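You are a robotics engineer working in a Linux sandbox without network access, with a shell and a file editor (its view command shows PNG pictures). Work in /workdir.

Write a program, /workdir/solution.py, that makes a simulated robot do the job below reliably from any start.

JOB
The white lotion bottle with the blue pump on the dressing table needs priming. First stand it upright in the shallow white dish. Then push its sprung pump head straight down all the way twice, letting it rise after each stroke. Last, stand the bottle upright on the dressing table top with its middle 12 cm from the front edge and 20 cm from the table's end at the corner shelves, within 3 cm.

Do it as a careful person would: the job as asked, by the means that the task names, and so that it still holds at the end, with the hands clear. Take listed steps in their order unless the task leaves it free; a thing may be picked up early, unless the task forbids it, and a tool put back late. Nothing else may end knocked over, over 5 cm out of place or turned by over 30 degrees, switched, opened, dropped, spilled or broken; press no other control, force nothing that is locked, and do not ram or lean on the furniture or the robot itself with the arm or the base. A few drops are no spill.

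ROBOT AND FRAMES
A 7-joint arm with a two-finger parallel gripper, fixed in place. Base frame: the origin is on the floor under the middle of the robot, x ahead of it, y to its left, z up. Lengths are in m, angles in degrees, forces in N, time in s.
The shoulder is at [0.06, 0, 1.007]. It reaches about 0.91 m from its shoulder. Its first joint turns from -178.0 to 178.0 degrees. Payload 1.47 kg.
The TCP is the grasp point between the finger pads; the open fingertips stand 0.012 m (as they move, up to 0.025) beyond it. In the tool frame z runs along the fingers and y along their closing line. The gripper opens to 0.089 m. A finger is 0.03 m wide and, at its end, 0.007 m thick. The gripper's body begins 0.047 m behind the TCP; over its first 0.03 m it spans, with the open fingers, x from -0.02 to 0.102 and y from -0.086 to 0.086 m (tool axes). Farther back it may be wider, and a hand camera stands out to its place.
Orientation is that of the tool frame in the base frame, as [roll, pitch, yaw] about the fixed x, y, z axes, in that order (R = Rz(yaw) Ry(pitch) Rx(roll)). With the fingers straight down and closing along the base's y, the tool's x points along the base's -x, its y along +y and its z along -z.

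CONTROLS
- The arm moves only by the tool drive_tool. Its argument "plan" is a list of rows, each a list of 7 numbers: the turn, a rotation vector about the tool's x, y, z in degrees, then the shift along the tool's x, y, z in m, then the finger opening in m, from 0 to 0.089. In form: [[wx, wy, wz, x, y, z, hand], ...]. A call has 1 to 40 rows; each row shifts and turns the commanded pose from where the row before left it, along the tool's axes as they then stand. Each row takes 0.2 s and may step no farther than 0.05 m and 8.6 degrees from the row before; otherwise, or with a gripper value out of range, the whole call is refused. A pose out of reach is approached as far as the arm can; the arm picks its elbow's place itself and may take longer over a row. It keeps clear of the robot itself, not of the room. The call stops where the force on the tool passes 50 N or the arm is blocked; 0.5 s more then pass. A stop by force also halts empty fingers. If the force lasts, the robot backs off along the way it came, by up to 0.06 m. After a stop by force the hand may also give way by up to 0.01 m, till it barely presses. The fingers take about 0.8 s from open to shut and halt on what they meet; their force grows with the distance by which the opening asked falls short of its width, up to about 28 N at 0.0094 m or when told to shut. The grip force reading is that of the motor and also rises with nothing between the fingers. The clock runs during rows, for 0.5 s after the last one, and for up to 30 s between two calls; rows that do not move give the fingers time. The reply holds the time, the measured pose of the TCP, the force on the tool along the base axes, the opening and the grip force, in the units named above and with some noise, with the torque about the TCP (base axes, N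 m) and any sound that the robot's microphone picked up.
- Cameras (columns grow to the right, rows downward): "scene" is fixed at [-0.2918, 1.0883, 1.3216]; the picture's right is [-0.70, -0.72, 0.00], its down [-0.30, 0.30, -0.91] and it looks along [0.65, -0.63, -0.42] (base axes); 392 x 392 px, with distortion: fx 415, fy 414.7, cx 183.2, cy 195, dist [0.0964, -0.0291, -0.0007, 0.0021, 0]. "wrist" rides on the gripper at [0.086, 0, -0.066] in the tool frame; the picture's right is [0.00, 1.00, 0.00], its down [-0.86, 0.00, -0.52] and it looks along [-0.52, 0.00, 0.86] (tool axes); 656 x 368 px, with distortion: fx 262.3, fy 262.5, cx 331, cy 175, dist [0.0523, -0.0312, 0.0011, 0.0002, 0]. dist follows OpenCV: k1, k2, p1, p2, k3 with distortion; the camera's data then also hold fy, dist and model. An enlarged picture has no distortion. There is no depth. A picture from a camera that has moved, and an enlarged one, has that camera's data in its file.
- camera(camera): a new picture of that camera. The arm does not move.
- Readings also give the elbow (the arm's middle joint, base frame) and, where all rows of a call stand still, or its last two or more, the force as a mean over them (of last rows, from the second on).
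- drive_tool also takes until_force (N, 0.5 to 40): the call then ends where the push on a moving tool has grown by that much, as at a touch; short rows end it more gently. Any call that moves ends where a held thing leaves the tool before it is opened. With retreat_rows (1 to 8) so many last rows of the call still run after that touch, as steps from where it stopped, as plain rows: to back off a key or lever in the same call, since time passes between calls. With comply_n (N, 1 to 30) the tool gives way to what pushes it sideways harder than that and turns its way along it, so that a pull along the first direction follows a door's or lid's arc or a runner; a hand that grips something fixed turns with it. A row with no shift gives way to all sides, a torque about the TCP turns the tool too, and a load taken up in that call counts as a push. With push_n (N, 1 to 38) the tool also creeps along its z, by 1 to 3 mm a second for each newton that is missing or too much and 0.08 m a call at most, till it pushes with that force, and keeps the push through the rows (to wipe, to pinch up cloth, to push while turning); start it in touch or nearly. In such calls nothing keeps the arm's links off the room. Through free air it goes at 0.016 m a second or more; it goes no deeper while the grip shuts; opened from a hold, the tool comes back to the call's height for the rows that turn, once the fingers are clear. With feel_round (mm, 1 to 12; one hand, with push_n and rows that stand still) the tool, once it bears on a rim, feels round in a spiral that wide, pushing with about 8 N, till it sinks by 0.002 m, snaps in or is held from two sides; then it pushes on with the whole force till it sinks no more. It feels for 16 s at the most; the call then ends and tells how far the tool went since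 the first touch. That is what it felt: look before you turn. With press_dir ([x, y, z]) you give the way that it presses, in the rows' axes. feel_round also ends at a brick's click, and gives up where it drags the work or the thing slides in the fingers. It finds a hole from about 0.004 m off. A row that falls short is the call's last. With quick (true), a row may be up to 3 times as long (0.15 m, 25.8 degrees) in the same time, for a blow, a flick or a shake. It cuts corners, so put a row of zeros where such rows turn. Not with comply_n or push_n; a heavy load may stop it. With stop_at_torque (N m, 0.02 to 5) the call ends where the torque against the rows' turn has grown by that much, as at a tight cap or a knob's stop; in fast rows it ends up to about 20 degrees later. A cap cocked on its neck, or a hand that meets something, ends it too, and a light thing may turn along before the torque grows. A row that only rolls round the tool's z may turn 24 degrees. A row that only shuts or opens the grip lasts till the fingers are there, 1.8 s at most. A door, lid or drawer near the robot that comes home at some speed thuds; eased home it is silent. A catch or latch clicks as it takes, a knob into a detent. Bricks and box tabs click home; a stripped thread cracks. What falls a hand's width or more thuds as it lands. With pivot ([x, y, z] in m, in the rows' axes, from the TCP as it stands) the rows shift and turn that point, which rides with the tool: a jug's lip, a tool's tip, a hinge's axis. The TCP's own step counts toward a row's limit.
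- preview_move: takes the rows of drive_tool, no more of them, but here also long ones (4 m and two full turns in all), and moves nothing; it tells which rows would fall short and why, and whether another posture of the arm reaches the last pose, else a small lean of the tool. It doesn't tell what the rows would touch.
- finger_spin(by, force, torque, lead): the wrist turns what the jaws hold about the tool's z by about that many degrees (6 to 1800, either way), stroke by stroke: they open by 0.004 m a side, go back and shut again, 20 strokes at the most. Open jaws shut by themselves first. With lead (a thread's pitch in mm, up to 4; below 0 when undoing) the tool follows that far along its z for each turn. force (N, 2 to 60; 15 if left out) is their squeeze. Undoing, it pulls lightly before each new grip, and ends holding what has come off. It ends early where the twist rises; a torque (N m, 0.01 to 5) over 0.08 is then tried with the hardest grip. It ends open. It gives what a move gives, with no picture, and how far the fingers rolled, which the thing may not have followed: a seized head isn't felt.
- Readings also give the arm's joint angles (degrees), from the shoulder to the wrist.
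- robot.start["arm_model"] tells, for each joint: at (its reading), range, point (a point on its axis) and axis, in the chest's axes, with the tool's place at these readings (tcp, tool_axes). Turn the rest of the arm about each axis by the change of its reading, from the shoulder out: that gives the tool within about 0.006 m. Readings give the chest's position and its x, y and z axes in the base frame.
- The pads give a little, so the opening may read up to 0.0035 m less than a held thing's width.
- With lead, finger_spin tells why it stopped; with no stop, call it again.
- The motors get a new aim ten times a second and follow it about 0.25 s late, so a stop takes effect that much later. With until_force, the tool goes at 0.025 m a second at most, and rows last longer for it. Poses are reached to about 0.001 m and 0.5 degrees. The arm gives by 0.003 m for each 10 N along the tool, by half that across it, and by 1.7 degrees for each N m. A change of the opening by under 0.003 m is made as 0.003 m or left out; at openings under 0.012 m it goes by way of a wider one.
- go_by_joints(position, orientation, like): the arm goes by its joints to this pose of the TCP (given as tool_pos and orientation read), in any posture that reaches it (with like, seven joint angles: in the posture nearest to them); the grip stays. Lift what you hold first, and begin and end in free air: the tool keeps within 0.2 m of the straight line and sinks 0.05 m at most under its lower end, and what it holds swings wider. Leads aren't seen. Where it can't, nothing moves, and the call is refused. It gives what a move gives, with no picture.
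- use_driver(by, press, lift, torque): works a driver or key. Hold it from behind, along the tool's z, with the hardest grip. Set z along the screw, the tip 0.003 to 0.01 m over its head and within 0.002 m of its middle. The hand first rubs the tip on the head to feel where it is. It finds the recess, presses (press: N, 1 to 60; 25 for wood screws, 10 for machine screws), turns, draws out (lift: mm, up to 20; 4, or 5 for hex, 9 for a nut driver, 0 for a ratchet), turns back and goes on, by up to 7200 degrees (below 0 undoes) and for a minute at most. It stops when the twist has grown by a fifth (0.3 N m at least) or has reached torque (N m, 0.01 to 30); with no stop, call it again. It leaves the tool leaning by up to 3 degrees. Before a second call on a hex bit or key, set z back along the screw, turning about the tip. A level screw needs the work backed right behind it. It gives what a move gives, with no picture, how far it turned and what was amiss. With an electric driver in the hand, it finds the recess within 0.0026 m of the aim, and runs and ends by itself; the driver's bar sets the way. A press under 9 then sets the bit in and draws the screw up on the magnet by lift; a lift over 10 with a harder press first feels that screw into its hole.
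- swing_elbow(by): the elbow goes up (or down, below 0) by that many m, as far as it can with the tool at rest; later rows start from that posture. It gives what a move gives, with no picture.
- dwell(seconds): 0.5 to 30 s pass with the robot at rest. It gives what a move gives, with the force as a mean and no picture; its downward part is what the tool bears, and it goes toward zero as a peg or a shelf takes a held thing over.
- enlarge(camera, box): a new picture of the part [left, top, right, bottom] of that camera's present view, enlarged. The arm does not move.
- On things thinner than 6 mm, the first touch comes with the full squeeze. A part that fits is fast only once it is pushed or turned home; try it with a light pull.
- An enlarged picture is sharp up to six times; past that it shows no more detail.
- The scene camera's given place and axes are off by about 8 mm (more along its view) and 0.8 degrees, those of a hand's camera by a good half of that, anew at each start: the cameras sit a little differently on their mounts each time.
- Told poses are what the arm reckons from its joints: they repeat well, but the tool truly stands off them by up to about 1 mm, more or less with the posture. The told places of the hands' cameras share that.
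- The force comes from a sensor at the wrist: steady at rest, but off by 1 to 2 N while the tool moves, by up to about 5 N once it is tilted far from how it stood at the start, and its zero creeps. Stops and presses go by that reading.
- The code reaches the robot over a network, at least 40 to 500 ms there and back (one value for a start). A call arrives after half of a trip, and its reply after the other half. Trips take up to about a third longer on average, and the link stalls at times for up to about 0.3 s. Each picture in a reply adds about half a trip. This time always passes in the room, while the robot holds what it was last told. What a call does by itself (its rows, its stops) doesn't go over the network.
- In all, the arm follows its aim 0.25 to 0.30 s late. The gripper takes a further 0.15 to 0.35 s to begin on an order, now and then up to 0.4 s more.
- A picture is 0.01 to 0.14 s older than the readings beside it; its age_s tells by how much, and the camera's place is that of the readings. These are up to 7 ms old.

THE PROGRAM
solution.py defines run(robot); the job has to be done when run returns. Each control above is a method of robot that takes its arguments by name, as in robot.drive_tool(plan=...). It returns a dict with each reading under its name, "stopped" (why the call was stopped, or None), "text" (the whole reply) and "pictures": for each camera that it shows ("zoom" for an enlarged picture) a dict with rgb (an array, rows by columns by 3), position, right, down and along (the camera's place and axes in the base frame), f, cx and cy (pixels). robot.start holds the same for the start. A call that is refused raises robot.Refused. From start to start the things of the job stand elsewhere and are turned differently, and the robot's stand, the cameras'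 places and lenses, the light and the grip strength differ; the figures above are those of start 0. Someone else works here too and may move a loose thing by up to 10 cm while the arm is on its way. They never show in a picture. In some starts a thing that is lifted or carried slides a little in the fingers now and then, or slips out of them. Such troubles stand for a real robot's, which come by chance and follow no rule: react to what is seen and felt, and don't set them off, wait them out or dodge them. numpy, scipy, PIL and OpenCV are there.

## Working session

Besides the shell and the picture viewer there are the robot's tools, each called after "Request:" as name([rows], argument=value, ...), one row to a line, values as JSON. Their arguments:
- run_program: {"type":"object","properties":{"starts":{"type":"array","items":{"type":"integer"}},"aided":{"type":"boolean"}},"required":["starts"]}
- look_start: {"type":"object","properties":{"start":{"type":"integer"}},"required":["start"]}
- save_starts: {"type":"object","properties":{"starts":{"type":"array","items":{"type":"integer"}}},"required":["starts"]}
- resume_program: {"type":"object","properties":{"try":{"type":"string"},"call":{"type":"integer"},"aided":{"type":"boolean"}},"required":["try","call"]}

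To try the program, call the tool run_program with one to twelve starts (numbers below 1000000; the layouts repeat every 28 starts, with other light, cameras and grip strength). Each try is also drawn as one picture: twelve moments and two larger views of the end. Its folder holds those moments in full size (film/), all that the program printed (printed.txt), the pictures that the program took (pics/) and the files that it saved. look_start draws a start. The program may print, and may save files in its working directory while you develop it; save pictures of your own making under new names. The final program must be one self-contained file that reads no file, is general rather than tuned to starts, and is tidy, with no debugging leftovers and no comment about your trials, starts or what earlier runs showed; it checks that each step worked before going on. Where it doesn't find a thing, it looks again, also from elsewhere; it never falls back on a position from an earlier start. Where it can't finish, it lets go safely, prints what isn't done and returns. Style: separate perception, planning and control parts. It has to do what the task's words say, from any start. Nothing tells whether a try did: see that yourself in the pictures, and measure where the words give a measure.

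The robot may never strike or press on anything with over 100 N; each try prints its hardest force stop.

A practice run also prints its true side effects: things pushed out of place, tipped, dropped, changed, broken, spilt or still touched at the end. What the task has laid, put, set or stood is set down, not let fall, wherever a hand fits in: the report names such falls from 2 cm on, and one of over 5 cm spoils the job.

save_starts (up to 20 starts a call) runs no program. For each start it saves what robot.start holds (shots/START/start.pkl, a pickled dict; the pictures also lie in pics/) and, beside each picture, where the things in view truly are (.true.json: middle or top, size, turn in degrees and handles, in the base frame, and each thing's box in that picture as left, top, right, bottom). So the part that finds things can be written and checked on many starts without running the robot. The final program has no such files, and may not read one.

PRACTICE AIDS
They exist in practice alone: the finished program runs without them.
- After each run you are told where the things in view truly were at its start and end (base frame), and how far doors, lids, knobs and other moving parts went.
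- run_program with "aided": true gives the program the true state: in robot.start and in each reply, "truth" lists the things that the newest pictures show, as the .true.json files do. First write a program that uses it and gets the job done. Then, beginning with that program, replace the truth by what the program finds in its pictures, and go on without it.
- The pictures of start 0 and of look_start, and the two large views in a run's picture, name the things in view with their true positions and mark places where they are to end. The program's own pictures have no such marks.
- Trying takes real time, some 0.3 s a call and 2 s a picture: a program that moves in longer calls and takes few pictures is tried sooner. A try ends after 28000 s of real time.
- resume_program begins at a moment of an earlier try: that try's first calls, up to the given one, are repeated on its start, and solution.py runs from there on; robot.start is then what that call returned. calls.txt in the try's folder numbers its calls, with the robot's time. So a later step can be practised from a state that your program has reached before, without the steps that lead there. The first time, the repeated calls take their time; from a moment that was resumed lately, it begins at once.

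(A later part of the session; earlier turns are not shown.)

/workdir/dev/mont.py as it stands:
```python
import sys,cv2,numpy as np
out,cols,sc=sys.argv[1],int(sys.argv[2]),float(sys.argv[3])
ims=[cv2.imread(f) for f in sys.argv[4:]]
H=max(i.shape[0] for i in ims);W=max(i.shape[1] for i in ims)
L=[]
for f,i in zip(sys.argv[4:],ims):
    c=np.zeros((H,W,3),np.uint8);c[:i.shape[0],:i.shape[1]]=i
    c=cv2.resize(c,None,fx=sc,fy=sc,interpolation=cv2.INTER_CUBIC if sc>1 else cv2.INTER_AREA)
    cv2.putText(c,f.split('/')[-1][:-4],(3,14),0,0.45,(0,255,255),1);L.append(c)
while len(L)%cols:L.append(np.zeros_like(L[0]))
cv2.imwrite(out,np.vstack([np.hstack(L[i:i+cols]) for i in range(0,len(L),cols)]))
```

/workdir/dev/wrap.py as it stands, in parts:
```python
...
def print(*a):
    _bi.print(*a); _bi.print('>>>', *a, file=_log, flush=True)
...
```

```bash
cd /workdir && cat > dev/show.py <<'E'
import sys,re
for l in open(sys.argv[1]+'/log.txt').read().split('\n')[int(sys.argv[2]) if len(sys.argv)>2 else 0:int(sys.argv[3]) if len(sys.argv)>3 else None]:
    l=re.sub(r'np\.float64\(([^)]*)\)',r'\1',l).replace('array(','').replace('np.','').replace('])',']').replace('drive_tool','dt').replace("'bottle', ",'B').replace("'t dish', ",'D')
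    l=re.sub(r' q \[[^\]]*\]','',l); l=re.sub(r'(\.\d{4})\d+',r'\1',l)
    print(l[:170])
E
grep -n ">>>" runs/011_start11/log.txt; python3 dev/show.py runs/011_start11 28 125
```

```text
38:>>> The bottle slid by 36 mm in the fingers.
65:>>> The bottle slid by 27 mm in the fingers.
129:>>> Done: stand the bottle in the dish
136:>>> The pump was pressed 16 mm deep.
142:>>> Done: first pump stroke
149:>>> The pump was pressed 16 mm deep.
155:>>> Done: second pump stroke
175:>>> The bottle has shifted in the fingers, and the camera can't tell how.
229:>>> Done: stand the bottle at its place
17 camera [(B[0.707, 0.477, 0.823], 0), (D[0.59, 0.565, 0.747], 0)]
18 dt 5 t 29.9 [0.7044, 0.4751, 0.8221] [-179.4, -74.9, 36.1] F [-0.2, -0.2, -0.2] w 0.0888 0.0  []
19 dt 1 t 32.3 [0.7039, 0.4751, 0.8223] [-179.2, -75.0, 35.7] F [-0.2, -0.2, 3.2] w 0.0712 27.5  []
20 camera [(B[0.707, 0.477, 0.824], 0), (D[0.59, 0.565, 0.747], 0)]
    find_held_bottle ([0.7069, 0.4775, 0.823 ], 0.2, 0.87)
    pick_up (True, ([0.7075, 0.4774, 0.823 ], 0.2, 0.85))
21 dt 7 t 36.0 [0.7053, 0.475, 0.8585] [-179.9, -75.0, 36.2] F [-0.1, -0.2, -4.4] w 0.0707 27.6  []
22 camera [(B[0.706, 0.476, 0.825], 0), (D[0.59, 0.565, 0.747], 0)]
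    find_held_bottle ([0.7072, 0.4772, 0.8247], 0.4, 0.87)
>>> The bottle slid by 36 mm in the fingers.
23 dt 6 t 38.5 [0.7046, 0.4751, 0.857] [179.8, -75.1, 36.6] F [0.2, -0.2, -2.0] w 0.0707 27.5 stopped in row 3: the force on the tool changed by as much as was asked; the
24 camera [(B[0.706, 0.476, 0.824], 0), (D[0.59, 0.565, 0.747], 0)]
    find_held_bottle ([0.7069, 0.4768, 0.8231], 0.3, 0.89)
25 dt 1 t 41.0 [0.7047, 0.4751, 0.8571] [179.8, -75.1, 36.6] F [0.0, -0.4, -0.1] w 0.0888 0.2  []
26 dt 5 t 43.0 [0.632, 0.4218, 0.8569] [179.7, -75.1, 36.7] F [0.1, -0.3, -0.2] w 0.0888 0.0  []
27 dt 5 t 45.0 [0.5996, 0.3977, 1.0044] [179.7, -75.0, 36.7] F [0.0, -0.3, -0.2] w 0.0888 0.0  []
28 dt 1 t 46.2 [0.578, 0.3819, 1.0048] [179.7, -75.1, 36.7] F [0.1, -0.2, -0.4] w 0.0888 0.1  []
29 camera [(B[0.706, 0.477, 0.823], 0), (D[0.59, 0.565, 0.747], 0)]
    see (([0.7067, 0.4778, 0.8218], 0.2, 0.92), None)
    stands_at (False, [0.4002, 0.6836])
30 dt 4 t 48.9 [0.4804, 0.448, 1.0045] [179.5, -75.1, 47.4] F [0.0, -0.2, -0.2] w 0.0888 0.1  []
31 camera [(B[0.706, 0.477, 0.823], 0), (D[0.59, 0.565, 0.747], 0)]
    see (([0.7081, 0.4783, 0.8212], 0.1, 0.91), [0.5905, 0.5657])
32 dt 4 t 51.5 [0.5788, 0.3834, 1.0052] [179.6, -75.3, 37.1] F [0.2, -0.1, -0.2] w 0.0888 0.0  []
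33 dt 4 t 53.3 [0.5962, 0.3955, 0.8849] [179.5, -75.3, 37.2] F [0.0, -0.4, -0.2] w 0.0888 0.2  []
34 camera [(B[0.706, 0.477, 0.823], 0), (D[0.59, 0.565, 0.747], 0)]
35 dt 3 t 55.6 [0.6452, 0.4324, 0.8352] [179.6, -75.3, 37.0] F [0.1, -0.5, -0.3] w 0.0888 0.1  []
36 camera [(B[0.706, 0.477, 0.823], 0), (D[0.59, 0.565, 0.747], 0)]
37 dt 5 t 58.3 [0.7023, 0.4752, 0.8217] [179.6, -75.2, 37.1] F [-0.1, -0.4, -0.1] w 0.0888 0.1  []
38 dt 1 t 60.7 [0.7024, 0.4748, 0.8222] [179.9, -75.2, 36.8] F [0.0, -0.2, -0.3] w 0.0707 27.2  []
39 camera [(B[0.705, 0.477, 0.824], 0), (D[0.59, 0.565, 0.747], 0)]
    find_held_bottle ([0.7056, 0.4777, 0.823 ], 0.2, 0.84)
    pick_up (True, ([0.706 , 0.4774, 0.8227], 0.2, 0.81))
40 dt 7 t 63.8 [0.7031, 0.4745, 0.8587] [179.9, -75.4, 36.6] F [-0.2, -0.4, -4.6] w 0.0707 28.2  []
41 camera [(B[0.707, 0.478, 0.834], 0), (D[0.59, 0.565, 0.747], 0)]
    find_held_bottle ([0.7077, 0.4786, 0.8333], 0.2, 0.93)
>>> The bottle slid by 27 mm in the fingers.
42 dt 1 t 65.8 [0.7031, 0.4746, 0.8589] [179.9, -75.4, 36.6] F [-0.1, -0.4, -4.5] w 0.0707 27.6  []
43 dt 9 t 68.1 [0.7025, 0.4753, 0.8488] [179.5, -75.5, 37.0] F [0.3, -0.2, -2.2] w 0.0707 28.0 stopped in row 6: the force on the tool changed by as much as was asked; th
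44 camera [(B[0.707, 0.479, 0.824], 0), (D[0.59, 0.565, 0.747], 0)]
    find_held_bottle ([0.7073, 0.4792, 0.8231], 0.1, 0.92)
45 dt 1 t 70.4 [0.7026, 0.4753, 0.849] [179.6, -75.5, 36.9] F [0.0, -0.4, -0.1] w 0.0888 0.2  []
46 dt 5 t 72.4 [0.6301, 0.4218, 0.8488] [179.6, -75.4, 37.0] F [0.0, -0.3, -0.3] w 0.0888 0.1  []
47 dt 5 t 74.4 [0.5975, 0.3972, 1.0044] [179.8, -74.9, 36.8] F [-0.2, -0.1, -0.3] w 0.0888 0.0  []
48 dt 1 t 75.6 [0.5786, 0.383, 1.0049] [179.8, -75.1, 36.8] F [0.1, -0.3, -0.3] w 0.0888 0.1  []
49 camera [(B[0.707, 0.479, 0.823], 0), (D[0.59, 0.565, 0.747], 0)]
    see (([0.7081, 0.4801, 0.8216], 0.2, 0.91), None)
    stands_at (False, [0.4002, 0.6836])
50 dt 4 t 78.2 [0.4813, 0.4482, 1.005] [179.6, -75.1, 47.1] F [0.0, -0.4, -0.2] w 0.0888 0.0  []
51 camera [(B[0.707, 0.479, 0.823], 0), (D[0.59, 0.565, 0.747], 0)]
    see (([0.7108, 0.4808, 0.8202], 0.3, 0.86), [0.5905, 0.5656])
52 dt 4 t 80.8 [0.5827, 0.386, 1.0051] [-179.9, -75.1, 36.4] F [-0.3, -0.2, -0.2] w 0.0888 0.0  []
53 dt 4 t 82.6 [0.599, 0.3981, 0.8853] [180.0, -75.1, 36.4] F [-0.1, -0.2, -0.3] w 0.0888 0.1  []
54 camera [(B[0.707, 0.479, 0.823], 0), (D[0.59, 0.565, 0.747], 0)]
55 dt 3 t 84.9 [0.6462, 0.4341, 0.8356] [-179.9, -75.1, 36.3] F [0.1, -0.3, -0.1] w 0.0888 0.0  []
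56 camera [(B[0.707, 0.479, 0.823], 0), (D[0.59, 0.565, 0.747], 0)]
57 dt 5 t 87.6 [0.7033, 0.4771, 0.8221] [-179.8, -75.0, 36.3] F [-0.2, -0.4, -0.2] w 0.0888 0.1  []
58 dt 1 t 90.0 [0.7037, 0.4771, 0.8222] [-179.7, -75.1, 36.1] F [-1.4, -1.0, 0.8] w 0.0707 27.7  []
59 camera [(B[0.707, 0.48, 0.824], 0), (D[0.59, 0.565, 0.747], 0)]
    find_held_bottle ([0.707 , 0.4798, 0.8229], 0.2, 0.85)
    pick_up (True, ([0.7075, 0.4796, 0.8227], 0.2, 0.79))
60 dt 7 t 93.1 [0.7045, 0.4768, 0.8591] [-179.7, -75.0, 36.1] F [-0.2, -0.3, -4.5] w 0.0707 27.9  []
61 camera [(B[0.707, 0.48, 0.861], 0), (D[0.59, 0.565, 0.747], 0)]
    find_held_bottle ([0.7077, 0.4799, 0.8601], 0.3, 0.84)
    dish_has_moved (False_, [[0.5912, 0.5658], 0.2167, 1.0]
62 dt 7 t 96.2 [0.6447, 0.4626, 0.8599] [-180.0, -75.4, 38.5] F [-0.1, -0.3, -4.7] w 0.0707 28.1  []
63 camera [(B[0.648, 0.465, 0.861], 0), (D[0.59, 0.565, 0.747], 0)]
    find_held_bottle ([0.6477, 0.4657, 0.8606], 0.1, 0.85)
    dish_has_moved (False_, [[0.5902, 0.5662], 0.3667, 1.0]
64 dt 5 t 98.9 [0.6281, 0.4925, 0.8594] [180.0, -75.2, 41.0] F [0.1, -0.2, -4.5] w 0.0707 26.9  []
65 camera [(B[0.63, 0.496, 0.861], 0), (D[0.59, 0.565, 0.747], 0)]
    find_held_bottle ([0.6309, 0.4968, 0.8605], 0.1, 0.79)
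    dish_has_moved (False_, [[0.5904, 0.5661], 0.2417, 0.9655]
66 dt 4 t 101.6 [0.6161, 0.512, 0.8593] [179.3, -75.5, 43.4] F [-0.1, -0.5, -4.4] w 0.0707 27.7  []
67 camera [(B[0.619, 0.515, 0.861], 0), (D[0.59, 0.565, 0.747], 0)]
    find_held_bottle ([0.619 , 0.5151, 0.8601], 0.3, 0.87)
    dish_has_moved (False_, [[0.5992, 0.567 ], 0.0833, 0.8]
68 dt 3 t 103.9 [0.6059, 0.5309, 0.8594] [-178.4, -75.0, 42.7] F [-0.1, -0.6, -4.7] w 0.0707 27.4  []
69 camera [(B[0.609, 0.534, 0.861], 0), (D[0.59, 0.565, 0.747], 0)]
    find_held_bottle ([0.6091, 0.5339, 0.8605], 0.4, 0.83)
    dish_has_moved (False_, [[0.5905, 0.5656], 0.0, 0.0]
70 dt 3 t 106.2 [0.5967, 0.5468, 0.8597] [179.4, -75.0, 46.0] F [0.0, -0.3, -4.6] w 0.0707 27.6  []
71 camera [(B[0.6, 0.549, 0.861], 0), (D[0.59, 0.565, 0.747], 0)]
    find_held_bottle ([0.5998, 0.5496, 0.8608], 0.3, 0.83)
    dish_has_moved (False_, [[0.5905, 0.5656], 0.0083, 0.0]
72 dt 3 t 108.5 [0.5872, 0.562, 0.8596] [-179.5, -75.6, 46.4] F [-0.1, -0.3, -4.5] w 0.0707 27.9  []
73 camera [(B[0.59, 0.565, 0.861], 1), (D[0.59, 0.565, 0.747], 0)]
    find_held_bottle ([0.5903, 0.5652, 0.8604], 0.3, 0.83)
    dish_has_moved (False_, [[0.5905, 0.5656], 0.0167, 0.0]
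74 dt 1 t 110.4 [0.5873, 0.5619, 0.8596] [-179.4, -75.6, 46.4] F [0.0, -0.4, -4.5] w 0.0707 27.2  []
75 dt 15 t 113.9 [0.5887, 0.5631, 0.8302] [-179.4, -75.5, 46.4] F [-0.1, -0.2, -3.1] w 0.0707 27.4 stopped in row 13: the force on the tool changed by as much as was aske
76 camera [(B[0.591, 0.566, 0.832], 0), (D[0.591, 0.565, 0.747], 0)]
    find_held_bottle ([0.5914, 0.5662, 0.8312], 0.2, 0.83)
77 dt 1 t 116.4 [0.5887, 0.5631, 0.8303] [-179.5, -75.5, 46.4] F [-0.1, -0.4, -0.3] w 0.0888 0.0  []
78 dt 5 t 118.4 [0.5258, 0.4973, 0.831] [-179.5, -75.5, 46.4] F [-0.1, -0.3, -0.5] w 0.0888 0.1  []
79 dt 6 t 120.6 [0.4985, 0.4693, 1.0051] [179.9, -74.8, 47.0] F [-0.2, -0.4, -0.1] w 0.0888 0.1  []
80 dt 1 t 121.8 [0.4809, 0.4501, 1.0052] [179.9, -74.9, 47.0] F [-0.2, -0.4, -0.3] w 0.0888 0.0  []
```

View /workdir/runs/011_start11/film.png

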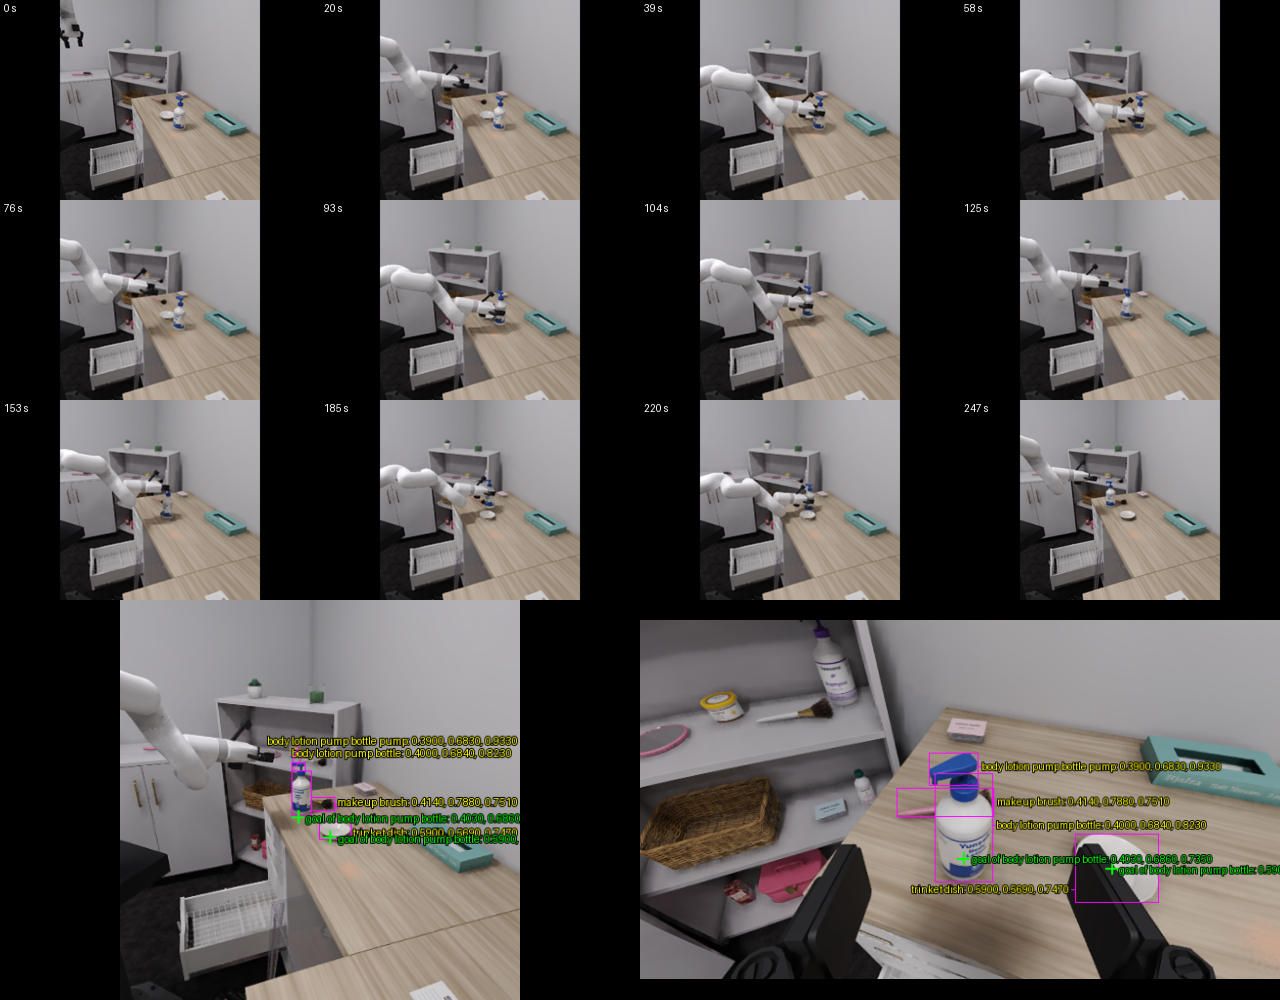

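```bash
cd /workdir && python3 dev/show.py runs/011_start11 164 200; ls runs/011_start11/pics | tail -50 | tr '\n' ' '
```

```text
106 dt 1 t 173.7 [0.5889, 0.565, 0.8311] [-179.5, -75.1, 46.4] F [0.2, -0.9, 2.1] w 0.0707 28.1  []
107 camera [(B[0.591, 0.567, 0.832], 0), (D[0.591, 0.565, 0.747], 0)]
    find_held_bottle ([0.5912, 0.5678, 0.831 ], 0.3, 0.82)
    pick_up (True, ([0.5918, 0.5675, 0.8308], 0.4, 0.83))
108 dt 6 t 176.7 [0.5895, 0.5654, 0.8594] [-179.8, -74.7, 46.6] F [0.1, -0.2, -4.7] w 0.0707 27.3  []
109 camera [(B[0.591, 0.567, 0.86], 0), (D[0.591, 0.565, 0.747], 0)]
    find_held_bottle ([0.5917, 0.5681, 0.859 ], 0.3, 0.83)
110 dt 3 t 179.8 [0.5849, 0.5839, 0.8622] [-178.7, -75.0, 46.7] F [0.4, -1.2, -1.3] w 0.0728 27.5  []
111 camera [(B[0.583, 0.579, 0.834], 8), (D[0.59, 0.569, 0.747], 0)]
    find_held_bottle None
>>> The bottle has shifted in the fingers, and the camera can't tell how.
112 dt 14 t 184.6 [0.5642, 0.6761, 0.8872] [-177.5, -74.8, 51.0] F [0.0, -0.3, -4.6] w 0.0728 27.2  []
113 camera [(B[0.563, 0.671, 0.86], 8), (D[0.59, 0.569, 0.747], 0)]
    find_held_bottle ([0.564 , 0.6714, 0.8592], 7.5, 0.94)
114 dt 2 t 186.8 [0.5686, 0.6806, 0.8875] [-149.9, -74.8, 24.2] F [0.1, -0.3, -5.1] w 0.0728 27.2  []
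115 dt 18 t 190.7 [0.5687, 0.6807, 0.8549] [-149.7, -75.1, 24.0] F [0.0, 0.1, -2.1] w 0.0715 27.6 stopped in row 15: the force on the tool changed by as much as was asked
116 camera [(B[0.564, 0.679, 0.825], 3), (D[0.59, 0.569, 0.747], 0)]
    find_held_bottle ([0.5652, 0.6799, 0.8244], 3.1, 0.9)
117 dt 1 t 193.8 [0.5689, 0.681, 0.8538] [-149.9, -75.1, 24.2] F [0.2, -0.4, -0.4] w 0.0888 0.0  []
118 dt 5 t 195.8 [0.5148, 0.6086, 0.8543] [-149.9, -75.1, 24.2] F [0.2, -0.4, -0.7] w 0.0888 0.0  []
119 dt 5 t 197.8 [0.491, 0.5755, 1.0032] [-178.8, -74.9, 52.1] F [0.0, -0.3, -0.3] w 0.0888 0.0  []
120 dt 1 t 199.0 [0.466, 0.5529, 1.0043] [-178.7, -75.0, 52.6] F [-0.2, -0.2, -0.6] w 0.0888 0.0  []
121 camera [(B[0.56, 0.681, 0.824], 0), (D[0.59, 0.569, 0.747], 0)]
    see (([0.5603, 0.6822, 0.822 ], 0.3, 0.94), [0.5899, 0.5694])
    stands_at (False_, [0.4002, 0.6836])
122 dt 3 t 202.3 [0.4808, 0.4525, 1.0035] [-178.7, -75.0, 45.8] F [-0.1, -0.4, -0.5] w 0.0888 0.0  []
123 camera [(B[0.56, 0.681, 0.824], 0), (D[0.59, 0.569, 0.747], 0)]
    see (([0.56  , 0.6821, 0.8223], 0.4, 0.94), [0.59  , 0.5696])
124 dt 6 t 206.1 [0.3297, 0.54, 1.0041] [-179.0, -75.0, 62.5] F [0.1, -0.5, -0.6] w 0.0888 0.0  []
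125 camera [(B[0.56, 0.681, 0.824], 0), (D[0.59, 0.569, 0.747], 0)]
    see (([0.5611, 0.6823, 0.8214], 0.5, 0.91), [0.5906, 0.5696])
126 dt 4 t 209.6 [0.4653, 0.5525, 1.0042] [-179.1, -75.0, 52.8] F [-0.1, -0.4, -0.5] w 0.0888 0.0  []
127 dt 4 t 211.4 [0.4772, 0.5689, 0.8846] [-179.1, -75.1, 52.7] F [-0.1, -0.2, -0.9] w 0.0888 0.1  []
128 camera [(B[0.56, 0.681, 0.824], 0), (D[0.59, 0.569, 0.747], 0)]
129 dt 3 t 213.8 [0.5144, 0.6197, 0.8346] [-179.0, -75.0, 52.7] F [0.1, -0.5, -0.4] w 0.0888 0.1  []
130 camera [(B[0.56, 0.681, 0.824], 0), (D[0.59, 0.569, 0.747], 0)]
100_wrist.json 100_wrist.png 109_wrist.json 109_wrist.png 110_wrist.json 110_wrist.png 119_wrist.json 119_wrist.png 120_wrist.json 120_wrist.png 122_wrist.json 122_wrist.png 126_wrist.json 126_wrist.png 128_wrist.json 128_wrist.png 132_wrist.json 132_wrist.png 134_wrist.json 134_wrist.png 136_wrist.json 136_wrist.png 139_wrist.json 139_wrist.png 142_wrist.json 142_wrist.png 148_wrist.json 148_wrist.png 150_wrist.json 150_wrist.png 152_wrist.json 152_wrist.png 156_wrist.json 156_wrist.png 158_wrist.json 158_wrist.png 162_wrist.json 162_wrist.png 164_wrist.json 164_wrist.png 166_wrist.json 166_wrist.png 168_wrist.json 168_wrist.png 171_wrist.json 171_wrist.png 174_wrist.json 174_wrist.png 180_wrist.json 180_wrist.png 
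```

Request:
run_program(starts=[16,17,18,19,20,21,22,23,24,25,26,27], aided=true)

```text
start 16: the program ran to its end; ended at 143 s after 96 calls; force stops 0; side effects: none; picture: runs/012_start16/film.png
truly, at the start (base frame, m): body lotion pump bottle middle [0.821, -0.193, 0.823], turned -74.0 degrees; trinket dish middle [0.726, -0.018, 0.747], turned -91.0 degrees; body lotion pump bottle pump middle [0.818, -0.184, 0.933], slid to -0.0 (shut 0.0, open 0.013); dressing table top top [0.85, -0.09, 0.735], turned -90.0 degrees
truly, at the end (base frame, m): body lotion pump bottle middle [0.77, 0.147, 0.823], turned -48.0 degrees; trinket dish middle [0.726, -0.018, 0.747], turned -91.0 degrees; body lotion pump bottle pump middle [0.764, 0.155, 0.933], slid to -0.0 (shut 0.0, open 0.013); dressing table top top [0.85, -0.09, 0.735], turned -90.0 degrees; makeup brush middle [0.85, 0.198, 0.751], turned -65.0 degrees
truly, parts that move: body lotion pump bottle pump slides from 0 (shut) to 13 (open) mm: -0 at the start, -0 to 5.1 on the way, -0 at the end; top drawer slides from 0 (shut) to 410 (open) mm: 0 at the start, 0 to 0 on the way, 0 at the end
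Done: stand the bottle in the dish
The pump was pressed 16 mm deep.
Done: first pump stroke
The pump was pressed 16 mm deep.
Done: second pump stroke
Done: stand the bottle at its place

start 17: the program ran to its end; ended at 130 s after 100 calls; force stops 0; side effects: none; picture: runs/012_start17/film.png
truly, at the start (base frame, m): body lotion pump bottle middle [0.594, 0.581, 0.823], turned 65.0 degrees; trinket dish middle [0.566, 0.439, 0.747], turned 132.0 degrees; body lotion pump bottle pump middle [0.59, 0.572, 0.933], slid to -0.0 (shut 0.0, open 0.013); dressing table top top [0.629, 0.573, 0.735], turned -45.0 degrees
truly, at the end (base frame, m): body lotion pump bottle middle [0.399, 0.683, 0.823], turned 82.0 degrees; trinket dish middle [0.566, 0.439, 0.747], turned 132.0 degrees; body lotion pump bottle pump middle [0.398, 0.674, 0.933], slid to -0.0 (shut 0.0, open 0.013); dressing table top top [0.629, 0.573, 0.735], turned -45.0 degrees; makeup brush middle [0.442, 0.76, 0.751], turned -20.0 degrees
truly, parts that move: body lotion pump bottle pump slides from 0 (shut) to 13 (open) mm: -0 at the start, -0 to 4.8 on the way, -0 at the end; top drawer slides from 0 (shut) to 410 (open) mm: 0 at the start, 0 to 0 on the way, 0 at the end; brush drawer slides from 0 (shut) to 410 (open) mm: 0 at the start, 0 to 0 on the way, 0 at the end
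Done: stand the bottle in the dish
The pump was pressed 16 mm deep.
Done: first pump stroke
The pump was pressed 16 mm deep.
Done: second pump stroke
Done: stand the bottle at its place

start 18: the program ran to its end; ended at 125 s after 108 calls; force stops 0; side effects: none; picture: runs/012_start18/film.png
truly, at the start (base frame, m): body lotion pump bottle middle [0.739, 0.369, 0.823], turned -133.0 degrees; trinket dish middle [0.534, 0.388, 0.747], turned -131.0 degrees; body lotion pump bottle pump middle [0.746, 0.376, 0.933], slid to -0.0 (shut 0.0, open 0.013); dressing table top top [0.594, 0.538, 0.735], turned -45.0 degrees
truly, at the end (base frame, m): body lotion pump bottle middle [0.367, 0.647, 0.823], turned -93.0 degrees; trinket dish middle [0.534, 0.388, 0.747], turned -131.0 degrees; body lotion pump bottle pump middle [0.368, 0.657, 0.933], slid to -0.0 (shut 0.0, open 0.013); dressing table top top [0.594, 0.538, 0.735], turned -45.0 degrees; makeup brush middle [0.54, 0.591, 0.751], turned -20.0 degrees
truly, parts that move: body lotion pump bottle pump slides from 0 (shut) to 13 (open) mm: -0 at the start, -0 to 6.9 on the way, -0 at the end; top drawer slides from 0 (shut) to 410 (open) mm: 0 at the start, 0 to 0 on the way, 0 at the end; brush drawer slides from 0 (shut) to 410 (open) mm: 0 at the start, 0 to 0 on the way, 0 at the end
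Done: stand the bottle in the dish
The pump was pressed 15 mm deep.
Done: first pump stroke
The pump was pressed 16 mm deep.
Done: second pump stroke
The bottle slid by 5 mm in the fingers.
Done: stand the bottle at its place

start 19: the program ran to its end; ended at 145 s after 122 calls; force stops 0; side effects: none; picture: runs/012_start19/film.png
truly, at the start (base frame, m): body lotion pump bottle middle [0.668, 0.333, 0.823], turned -161.0 degrees; trinket dish middle [0.665, 0.605, 0.747], turned 80.0 degrees; body lotion pump bottle pump middle [0.678, 0.336, 0.933], slid to -0.0 (shut 0.0, open 0.013); dressing table top top [0.665, 0.396, 0.735], turned -45.0 degrees
truly, at the end (base frame, m): body lotion pump bottle middle [0.437, 0.508, 0.823], turned -135.0 degrees; trinket dish middle [0.665, 0.605, 0.747], turned 80.0 degrees; body lotion pump bottle pump middle [0.444, 0.515, 0.933], slid to -0.0 (shut 0.0, open 0.013); dressing table top top [0.665, 0.396, 0.735], turned -45.0 degrees; makeup brush middle [0.479, 0.581, 0.751], turned -20.0 degrees
truly, parts that move: body lotion pump bottle pump slides from 0 (shut) to 13 (open) mm: -0 at the start, -0 to 4.9 on the way, -0 at the end; top drawer slides from 0 (shut) to 410 (open) mm: 0 at the start, 0 to 0 on the way, 0 at the end; brush drawer slides from 0 (shut) to 410 (open) mm: 0 at the start, 0 to 0 on the way, 0 at the end
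The bottle slid by 34 mm in the fingers.
Done: stand the bottle in the dish
The pump was pressed 16 mm deep.
Done: first pump stroke
The pump was pressed 15 mm deep.
Done: second pump stroke
Done: stand the bottle at its place

start 20: the program ran to its end; ended at 141 s after 100 calls; force stops 0; side effects: none; picture: runs/012_start20/film.png
truly, at the start (base frame, m): body lotion pump bottle middle [0.762, 0.32, 0.823], turned -162.0 degrees; trinket dish middle [0.537, 0.412, 0.747], turned -126.0 degrees; body lotion pump bottle pump middle [0.771, 0.323, 0.933], slid to -0.0 (shut 0.0, open 0.013); dressing table top top [0.594, 0.537, 0.735], turned -45.0 degrees
truly, at the end (base frame, m): body lotion pump bottle middle [0.365, 0.65, 0.823], turned -123.0 degrees; trinket dish middle [0.538, 0.412, 0.747], turned -126.0 degrees; body lotion pump bottle pump middle [0.37, 0.658, 0.933], slid to -0.0 (shut 0.0, open 0.013); dressing table top top [0.594, 0.537, 0.735], turned -45.0 degrees; makeup brush middle [0.506, 0.625, 0.751], turned -20.0 degrees; lipstick carton middle [0.297, 0.721, 0.612], turned -47.0 degrees
truly, parts that move: body lotion pump bottle pump slides from 0 (shut) to 13 (open) mm: -0 at the start, -0 to 5.1 on the way, -0 at the end; mirror light switch turns from -10 (shut) to 10 (open) degrees: -10 at the start, -10 to -10 on the way, -10 at the end; top drawer slides from 0 (shut) to 410 (open) mm: 0 at the start, 0 to 0 on the way, 0 at the end; brush drawer slides from 0 (shut) to 410 (open) mm: 0 at the start, 0 to 0 on the way, 0 at the end
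Done: stand the bottle in the dish
The pump was pressed 15 mm deep.
Done: first pump stroke
The pump was pressed 16 mm deep.
Done: second pump stroke
Done: stand the bottle at its place

start 21: the program ran to its end; ended at 114 s after 100 calls; force stops 0; side effects: none; picture: runs/012_start21/film.png
truly, at the start (base frame, m): body lotion pump bottle middle [0.741, 0.382, 0.823], turned -141.0 degrees; trinket dish middle [0.653, 0.576, 0.747], turned 124.0 degrees; body lotion pump bottle pump middle [0.749, 0.388, 0.933], slid to -0.0 (shut 0.0, open 0.013); dressing table top top [0.559, 0.573, 0.735], turned -45.0 degrees
truly, at the end (base frame, m): body lotion pump bottle middle [0.331, 0.683, 0.823], turned -102.0 degrees; trinket dish middle [0.653, 0.576, 0.747], turned 124.0 degrees; body lotion pump bottle pump middle [0.333, 0.693, 0.933], slid to -0.0 (shut 0.0, open 0.013); dressing table top top [0.559, 0.573, 0.735], turned -45.0 degrees; makeup brush middle [0.462, 0.669, 0.751], turned -20.0 degrees
truly, parts that move: body lotion pump bottle pump slides from 0 (shut) to 13 (open) mm: -0 at the start, -0 to 4.7 on the way, -0 at the end; mirror light switch turns from -10 (shut) to 10 (open) degrees: -10 at the start, -10 to -10 on the way, -10 at the end; top drawer slides from 0 (shut) to 410 (open) mm: 0 at the start, 0 to 0 on the way, 0 at the end; brush drawer slides from 0 (shut) to 410 (open) mm: 0 at the start, 0 to 0 on the way, 0 at the end
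Done: stand the bottle in the dish
The pump was pressed 15 mm deep.
Done: first pump stroke
The pump was pressed 16 mm deep.
Done: second pump stroke
The bottle slid by 5 mm in the fingers.
The bottle slid by 5 mm in the fingers.
Done: stand the bottle at its place

start 22: the program ran to its end; ended at 141 s after 102 calls; force stops 0; side effects: none; picture: runs/012_start22/film.png
truly, at the start (base frame, m): body lotion pump bottle middle [0.708, -0.252, 0.823], turned 21.0 degrees; trinket dish middle [0.897, -0.155, 0.747], turned -49.0 degrees; body lotion pump bottle pump middle [0.699, -0.256, 0.933], slid to -0.0 (shut 0.0, open 0.013); dressing table top top [0.75, -0.19, 0.735], turned -90.0 degrees
truly, at the end (base frame, m): body lotion pump bottle middle [0.667, 0.052, 0.823], turned 47.0 degrees; trinket dish middle [0.897, -0.155, 0.747], turned -49.0 degrees; body lotion pump bottle pump middle [0.661, 0.044, 0.933], slid to -0.0 (shut 0.0, open 0.013); dressing table top top [0.75, -0.19, 0.735], turned -90.0 degrees; makeup brush middle [0.75, 0.069, 0.751], turned -65.0 degrees
truly, parts that move: body lotion pump bottle pump slides from 0 (shut) to 13 (open) mm: -0 at the start, -0 to 4.6 on the way, -0 at the end; top drawer slides from 0 (shut) to 410 (open) mm: 0 at the start, 0 to 0 on the way, 0 at the end; brush drawer slides from 0 (shut) to 410 (open) mm: 0 at the start, 0 to 0 on the way, 0 at the end
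Done: stand the bottle in the dish
The pump was pressed 16 mm deep.
Done: first pump stroke
The pump was pressed 16 mm deep.
Done: second pump stroke
Done: stand the bottle at its place

start 23: the program ran to its end; ended at 150 s after 132 calls; force stops 0; side effects: none; picture: runs/012_start23/film.png
truly, at the start (base frame, m): body lotion pump bottle middle [0.799, -0.297, 0.823], turned 21.0 degrees; trinket dish middle [0.705, -0.166, 0.747], turned 112.0 degrees; body lotion pump bottle pump middle [0.79, -0.301, 0.933], slid to -0.0 (shut 0.0, open 0.013); dressing table top top [0.85, -0.04, 0.735], turned -90.0 degrees
truly, at the end (base frame, m): body lotion pump bottle middle [0.767, 0.202, 0.823], turned 61.0 degrees; trinket dish middle [0.705, -0.166, 0.747], turned 112.0 degrees; body lotion pump bottle pump middle [0.762, 0.193, 0.933], slid to -0.0 (shut 0.0, open 0.013); dressing table top top [0.85, -0.04, 0.735], turned -90.0 degrees; makeup brush middle [0.85, 0.043, 0.751], turned -65.0 degrees; lipstick carton middle [0.77, 0.3, 0.612], turned -92.0 degrees
truly, parts that move: body lotion pump bottle pump slides from 0 (shut) to 13 (open) mm: -0 at the start, -0 to 6.1 on the way, -0 at the end; mirror light switch turns from -10 (shut) to 10 (open) degrees: -10 at the start, -10 to -10 on the way, -10 at the end; top drawer slides from 0 (shut) to 410 (open) mm: 0 at the start, 0 to 0 on the way, 0 at the end; brush drawer slides from 0 (shut) to 410 (open) mm: 0 at the start, 0 to 0 on the way, 0 at the end
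The bottle slid by 30 mm in the fingers.
Done: stand the bottle in the dish
The pump was pressed 15 mm deep.
Done: first pump stroke
The pump was pressed 16 mm deep.
Done: second pump stroke
The bottle slid by 5 mm in the fingers.
Done: stand the bottle at its place

start 24: the program ran to its end; ended at 147 s after 104 calls; force stops 0; side effects: none; picture: runs/012_start24/film.png
truly, at the start (base frame, m): body lotion pump bottle middle [0.799, -0.306, 0.823], turned 112.0 degrees; trinket dish middle [0.733, -0.169, 0.747], turned -171.0 degrees; body lotion pump bottle pump middle [0.803, -0.315, 0.933], slid to -0.0 (shut 0.0, open 0.013); dressing table top top [0.8, -0.04, 0.735], turned -90.0 degrees
truly, at the end (base frame, m): body lotion pump bottle middle [0.716, 0.201, 0.823], turned 151.0 degrees; trinket dish middle [0.733, -0.169, 0.747], turned -171.0 degrees; body lotion pump bottle pump middle [0.725, 0.196, 0.933], slid to -0.0 (shut 0.0, open 0.013); dressing table top top [0.8, -0.04, 0.735], turned -90.0 degrees; makeup brush middle [0.8, 0.244, 0.751], turned -65.0 degrees
truly, parts that move: body lotion pump bottle pump slides from 0 (shut) to 13 (open) mm: -0 at the start, -0 to 6.7 on the way, -0 at the end; mirror light switch turns from -10 (shut) to 10 (open) degrees: -10 at the start, -10 to -10 on the way, -10 at the end
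Done: stand the bottle in the dish
The pump was pressed 15 mm deep.
Done: first pump stroke
The pump was pressed 15 mm deep.
Done: second pump stroke
Done: stand the bottle at its place

start 25: the program ran to its end; ended at 114 s after 98 calls; force stops 0; side effects: none; picture: runs/012_start25/film.png
truly, at the start (base frame, m): body lotion pump bottle middle [0.683, 0.372, 0.823], turned 168.0 degrees; trinket dish middle [0.484, 0.445, 0.747], turned 61.0 degrees; body lotion pump bottle pump middle [0.693, 0.37, 0.933], slid to -0.0 (shut 0.0, open 0.013); dressing table top top [0.594, 0.538, 0.735], turned -45.0 degrees
truly, at the end (base frame, m): body lotion pump bottle middle [0.366, 0.651, 0.823], turned -157.0 degrees; trinket dish middle [0.484, 0.445, 0.747], turned 61.0 degrees; body lotion pump bottle pump middle [0.375, 0.655, 0.933], slid to -0.0 (shut 0.0, open 0.013); dressing table top top [0.594, 0.538, 0.735], turned -45.0 degrees; makeup brush middle [0.415, 0.716, 0.751], turned -20.0 degrees
truly, parts that move: body lotion pump bottle pump slides from 0 (shut) to 13 (open) mm: -0 at the start, -0 to 7.2 on the way, -0 at the end; top drawer slides from 0 (shut) to 410 (open) mm: 0 at the start, 0 to 0 on the way, 0 at the end; brush drawer slides from 0 (shut) to 410 (open) mm: 0 at the start, 0 to 0 on the way, 0 at the end
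Done: stand the bottle in the dish
The pump was pressed 15 mm deep.
Done: first pump stroke
The pump was pressed 15 mm deep.
Done: second pump stroke
Done: stand the bottle at its place

start 26: the program ran to its end; ended at 127 s after 102 calls; force stops 0; side effects: none; picture: runs/012_start26/film.png
truly, at the start (base frame, m): body lotion pump bottle middle [0.771, 0.35, 0.823], turned 66.0 degrees; trinket dish middle [0.676, 0.567, 0.747], turned -165.0 degrees; body lotion pump bottle pump middle [0.767, 0.341, 0.933], slid to -0.0 (shut 0.0, open 0.013); dressing table top top [0.594, 0.538, 0.735], turned -45.0 degrees
truly, at the end (base frame, m): body lotion pump bottle middle [0.362, 0.646, 0.823], turned 104.0 degrees; trinket dish middle [0.676, 0.567, 0.747], turned -165.0 degrees; body lotion pump bottle pump middle [0.364, 0.636, 0.933], slid to -0.0 (shut 0.0, open 0.013); dressing table top top [0.594, 0.538, 0.735], turned -45.0 degrees; makeup brush middle [0.478, 0.653, 0.751], turned -20.0 degrees
truly, parts that move: body lotion pump bottle pump slides from 0 (shut) to 13 (open) mm: -0 at the start, -0 to 5 on the way, -0 at the end; mirror light switch turns from -10 (shut) to 10 (open) degrees: -10 at the start, -10 to -10 on the way, -10 at the end; top drawer slides from 0 (shut) to 410 (open) mm: 0 at the start, 0 to 0 on the way, 0 at the end; brush drawer slides from 0 (shut) to 410 (open) mm: 0 at the start, 0 to 0 on the way, 0 at the end
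Done: stand the bottle in the dish
The pump was pressed 15 mm deep.
Done: first pump stroke
The pump was pressed 16 mm deep.
Done: second pump stroke
Done: stand the bottle at its place

start 27: the program ran to its end; ended at 181 s after 138 calls; force stops 0; side effects: none; picture: runs/012_start27/film.png
truly, at the start (base frame, m): body lotion pump bottle middle [0.738, 0.344, 0.823], turned 120.0 degrees; trinket dish middle [0.489, 0.441, 0.747], turned 91.0 degrees; body lotion pump bottle pump middle [0.743, 0.335, 0.933], slid to -0.0 (shut 0.0, open 0.013); dressing table top top [0.594, 0.538, 0.735], turned -45.0 degrees
truly, at the end (base frame, m): body lotion pump bottle middle [0.365, 0.65, 0.823], turned 164.0 degrees; trinket dish middle [0.489, 0.442, 0.747], turned 91.0 degrees; body lotion pump bottle pump middle [0.375, 0.647, 0.933], slid to -0.0 (shut 0.0, open 0.013); dressing table top top [0.594, 0.538, 0.735], turned -45.0 degrees; makeup brush middle [0.506, 0.625, 0.751], turned -20.0 degrees
truly, parts that move: body lotion pump bottle pump slides from 0 (shut) to 13 (open) mm: -0 at the start, -0 to 6.5 on the way, -0 at the end; mirror light switch turns from -10 (shut) to 10 (open) degrees: -10 at the start, -10 to -10 on the way, -10 at the end; top drawer slides from 0 (shut) to 410 (open) mm: 0 at the start, 0 to 0 on the way, 0 at the end; brush drawer slides from 0 (shut) to 410 (open) mm: 0 at the start, 0 to 0 on the way, 0 at the end
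The bottle slid by 37 mm in the fingers.
Done: stand the bottle in the dish
The pump was pressed 16 mm deep.
Done: first pump stroke
The pump was pressed 15 mm deep.
Done: second pump stroke
The bottle slid by 29 mm in the fingers.
The bottle slid by 5 mm in the fingers.
Done: stand the bottle at its place
```

```bash
cd /workdir && cat > dev/scan.py <<'E'
import sys,re,glob,ast,numpy as np
for d in sorted(sum([glob.glob('runs/'+p) for p in sys.argv[1:]],[]),key=lambda s:(s[:8],int(s.split('start')[1]))):
    try: L=open(d+'/log.txt').read().split('\n')
    except: continue
    last={};w=0.089;ev=[];maxtilt=0;minsup=1;shut=False;bf=[];none=0
    for l in L:
        m=re.search(r' w ([\d.]+)',l)
        if m: w=float(m.group(1)); shut|=w<0.085
        m=re.match(r'(\d+) camera (.*)',l)
        if m:
            for n,c,t in ast.literal_eval(m.group(2)):
                c=np.array(c); maxtilt=max(maxtilt,t or 0)
                if n in last and np.linalg.norm(c-last[n])>0.003 and (n!='bottle' or not shut): ev.append((int(m.group(1)),n[-4:],int(1000*np.linalg.norm(c-last[n]))))
                last[n]=c
                if n=='bottle': shut=w<0.085
        if 'find_held_bottle None' in l: none+=1
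        m=re.search(r'find_held_bottle .*float64\(([\d.]+)\)\)',l)
        if m: minsup=min(minsup,float(m.group(1)))
        m=re.search(r'bottoming_force \(([\d.]+)',l)
        if m: bf.append(round(float(m.group(1))))
    print(d[5:],'tilt',maxtilt,'minsup',minsup,'none',none,'F',bf,ev)
E
python3 dev/scan.py '01[012]_*'
```

```text
010_start1 tilt 1 minsup 0.84 none 0 F [33, 33] []
010_start2 tilt 1 minsup 0.58 none 0 F [40, 38] []
010_start3 tilt 1 minsup 0.79 none 0 F [30, 28] []
011_start4 tilt 0 minsup 0.77 none 0 F [35, 33] []
011_start5 tilt 1 minsup 0.8 none 0 F [32, 31] []
011_start6 tilt 0 minsup 0.77 none 0 F [24, 24] []
011_start7 tilt 1 minsup 0.81 none 0 F [31, 30] []
011_start8 tilt 1 minsup 0.89 none 0 F [26, 25] []
011_start9 tilt 1 minsup 0.82 none 0 F [35, 35] []
011_start10 tilt 1 minsup 0.84 none 0 F [23, 23] []
011_start11 tilt 8 minsup 0.78 none 1 F [36, 35] [(111, 'dish', 4)]
011_start12 tilt 1 minsup 0.83 none 0 F [34, 33] []
011_start13 tilt 1 minsup 0.74 none 0 F [24, 25] []
011_start14 tilt 1 minsup 0.77 none 0 F [30, 28] []
011_start15 tilt 1 minsup 0.88 none 0 F [38, 37] []
012_start16 tilt 1 minsup 0.82 none 0 F [37, 36] []
012_start17 tilt 1 minsup 0.87 none 0 F [37, 38] []
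012_start18 tilt 1 minsup 0.77 none 0 F [23, 22] []
012_start19 tilt 1 minsup 0.8 none 0 F [28, 27] []
012_start20 tilt 1 minsup 0.9 none 0 F [35, 34] []
012_start21 tilt 1 minsup 0.76 none 0 F [28, 29] []
012_start22 tilt 1 minsup 0.79 none 0 F [27, 26] []
012_start23 tilt 1 minsup 0.78 none 0 F [30, 29] []
012_start24 tilt 1 minsup 0.83 none 0 F [25, 27] []
012_start25 tilt 1 minsup 0.8 none 0 F [27, 26] []
012_start26 tilt 1 minsup 0.81 none 0 F [28, 28] []
012_start27 tilt 1 minsup 0.83 none 0 F [23, 25] []
```

```bash
cd /workdir && cat > /tmp/c.py <<'E'
import glob,json,re,ast,numpy as np
for d in sorted(glob.glob('runs/01[012]_*')):
    s=d.split('start')[1]
    T={}
    for f in glob.glob(f'shots/{s}/**/*.true.json',recursive=True):
        j=json.load(open(f)); j=j if isinstance(j,list) else j.get('things',j)
        for t in j:
            if 'centre' in t: T[t['name'][-6:]]=t['centre']
    first={}
    for l in open(d+'/log.txt'):
        m=re.match(r'(\d+) camera (.*)',l)
        if m:
            for n,c,t in ast.literal_eval(m.group(2)): first.setdefault(n,c)
    print(s,[int(1000*np.linalg.norm(np.array(first[n])-T[n])) for n in first if n in T],end='; ')
E
python3 /tmp/c.py
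```

```text
1 [0, 0]; 2 [0, 0]; 3 [0, 0]; 10 [0, 0]; 11 [0, 0]; 12 [0, 0]; 13 [0, 0]; 14 [0, 0]; 15 [0, 0]; 4 [0, 0]; 5 [0, 0]; 6 [0, 0]; 7 [0, 0]; 8 [0, 0]; 9 [0, 0]; 16 [0, 0]; 17 [0, 0]; 18 [0, 0]; 19 [0, 0]; 20 [0, 0]; 21 [0, 0]; 22 [0, 0]; 23 [0, 0]; 24 [0, 0]; 25 [0, 0]; 26 [0, 0]; 27 [0, 0]; 
```

```bash
cd /workdir && cat dev/data.py | head -40; grep -n "camera" runs/011_start11/calls.txt | sed -n 38,48p | cut -c1-150; cat runs/011_start11/pics/139_wrist.json | head -c 700; grep -n -B3 -A6 "0.58))" runs/010_start2/log.txt | cut -c1-200
```

```text
import sys; sys.path.insert(0,'dev')
from lib0 import *
import glob
def views(pat,tags=None):
    out=[]
    for d in sorted(glob.glob(pat)):
        L=pickle.load(open(d+'/log.pkl','rb'))
        T=truth(L[0],'dressing table top')
        for i,r in enumerate(L):
            if 'tag' in r and 'wrist' in r['pictures'] and (tags is None or r['tag'] in tags):
                out.append(dict(run=d.split('/')[-1],i=i,tag=r['tag'],pic=r['pictures']['wrist'],p=r['pose'][0],R=r['pose'][1],w=r['w'],T=T,
                  B=truth(r,'body lotion pump bottle'),D=truth(r,'trinket dish'),P=truth(r,'body lotion pump bottle pump'),truth=r['truth']))
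    return out
102:102 166.0 s camera
104:104 169.1 s camera
107:107 174.2 s camera
109:109 177.1 s camera
111:111 180.2 s camera
113:113 185.1 s camera
116:116 191.2 s camera
121:121 199.5 s camera
123:123 202.7 s camera
125:125 206.6 s camera
128:128 211.8 s camera
{"position": [0.5408, 0.6425, 0.9877], "right": [0.803, -0.5959, -0.011], "down": [-0.4374, -0.5767, -0.69], "along": [0.4049, 0.5588, -0.7237], "f": 262.3, "cx": 331.0, "cy": 175.0, "fy": 262.5, "dist": [0.0523, -0.0312, 0.0011, 0.0002, 0], "model": "radial", "age_s": 0.03}34-    pick_up (True, (array([0.7005, 0.356 , 0.8231]), np.float64(0.4), np.float64(0.94)))
35-21 drive_tool 7 t 35.3 [0.6956, 0.3531, 0.8589] [-178.7, -75.0, 27.5] F [6.0, 3.9, -7.7] w 0.0708 26.7 q [38.0, 54.7, -12.3, 103.8, -0.9, -52.8, 11.1]  []
36-22 camera [('bottle', [0.698, 0.355, 0.829], 1), ('t dish', [0.65, 0.626, 0.747], 0)]
37:    find_held_bottle (array([0.6994, 0.3542, 0.8293]), np.float64(0.3), np.float64(0.58))
38->>> The bottle slid by 31 mm in the fingers.
39-23 drive_tool 1 t 37.3 [0.6956, 0.3535, 0.8592] [179.5, -74.6, 29.2] F [5.5, 3.7, -7.5] w 0.0708 27.0 q [38.3, 54.4, -12.5, 104.0, -0.7, -52.2, 10.7]  []
40-24 drive_tool 8 t 39.2 [0.6965, 0.3535, 0.853] [179.6, -74.8, 29.1] F [6.2, 3.7, -5.7] w 0.0708 27.1 q [39.1, 55.8, -13.7, 103.2, -0.7, -52.8, 11.9] stopped in row 5: the force on the tool changed 
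41-25 camera [('bottle', [0.699, 0.355, 0.824], 0), ('t dish', [0.65, 0.626, 0.747], 0)]
42:    find_held_bottle (array([0.6999, 0.3546, 0.8234]), np.float64(0.3), np.float64(0.58))
43-26 drive_tool 1 t 41.5 [0.6961, 0.3537, 0.8531] [179.7, -74.8, 29.1] F [6.1, 3.6, -3.3] w 0.0888 0.0 q [39.1, 55.7, -13.7, 103.3, -0.7, -52.8, 11.8]  []
44-27 drive_tool 5 t 43.4 [0.6167, 0.31, 0.8537] [179.6, -74.8, 29.1] F [6.2, 4.0, -3.2] w 0.0888 0.0 q [40.9, 47.4, -13.6, 124.5, 0.1, -65.6, 10.2]  []
45-28 drive_tool 5 t 45.4 [0.5819, 0.2898, 1.0054] [179.8, -75.0, 29.4] F [6.0, 3.7, -3.3] w 0.0888 0.0 q [42.8, 15.7, -15.6, 140.5, -3.1, -50.8, 5.6]  []
46-29 drive_tool 1 t 46.4 [0.5591, 0.2757, 1.0048] [179.8, -75.1, 29.4] F [6.2, 3.9, -3.2] w 0.0888 0.1 q [43.0, 12.2, -15.6, 146.0, -2.8, -53.0, 4.4]  []
47-30 camera [('bottle', [0.699, 0.355, 0.823], 0), ('t dish', [0.65, 0.626, 0.747], 0)]
48-    see ((array([0.6993, 0.3551, 0.8231]), np.float64(0.5), np.float64(0.93)), array([0.6503, 0.6258]))
```

```bash
cd /workdir && cat > dev/logs.py <<'E'
import sys,re,glob,ast,json,numpy as np
from PIL import Image
def load(d):
    """camera calls of a dev run: list of dict(call,file,truth,after=[trace lines],pose,w)"""
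    out=[];pose=None;mount=None
    for l in open(d+'/log.txt').read().split('\n'):
        m=re.match(r'(\d+) camera (.*)',l)
        if m: out.append(dict(call=int(m.group(1)),truth={n:(np.array(c),t) for n,c,t in ast.literal_eval(m.group(2))},after=[],pose=pose,run=d)); continue
        m=re.match(r'\d+ \w+ \d+ t [\d.]+ (\[.*?\]) (\[.*?\]) F .* w ([\d.]+)',l)
        if m: pose=(ast.literal_eval(m.group(1)),ast.literal_eval(m.group(2)),float(m.group(3))); continue
        if 'fit_mount' in l: mount=np.array(l.split('[')[1].split(']')[0].split(),float)
        if out and l.startswith('   '): out[-1]['after'].append(l)
    F=sorted([f for f in glob.glob(d+'/pics/*_wrist.png') if int(f.split('/')[-1].split('_')[0])>0],key=lambda f:int(f.split('/')[-1].split('_')[0]))
    assert len(F)==len(out),(d,len(F),len(out))
    for o,f in zip(out,F): o['file']=f;o['mount']=mount
    return out
def pic(o):
    j=json.load(open(o['file'][:-4]+'.json')); j['rgb']=np.array(Image.open(o['file']).convert('RGB')); return j
E
python3 - <<'E'
import sys; sys.path.insert(0,'dev')
from logs import *
for d,c in (('runs/011_start11',(111,113,116)),('runs/010_start2',(22,))):
    for o in load(d):
        if o['call'] in c: print(o['file'])
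E
```

```text
runs/011_start11/pics/136_wrist.png
runs/011_start11/pics/139_wrist.png
runs/011_start11/pics/142_wrist.png
runs/010_start2/pics/027_wrist.png
```

```bash
cd /workdir && python3 dev/mont.py /tmp/m.png 2 1 runs/011_start11/pics/134_wrist.png runs/011_start11/pics/136_wrist.png runs/011_start11/pics/139_wrist.png runs/010_start2/pics/027_wrist.png
```

```text
(no output)
```

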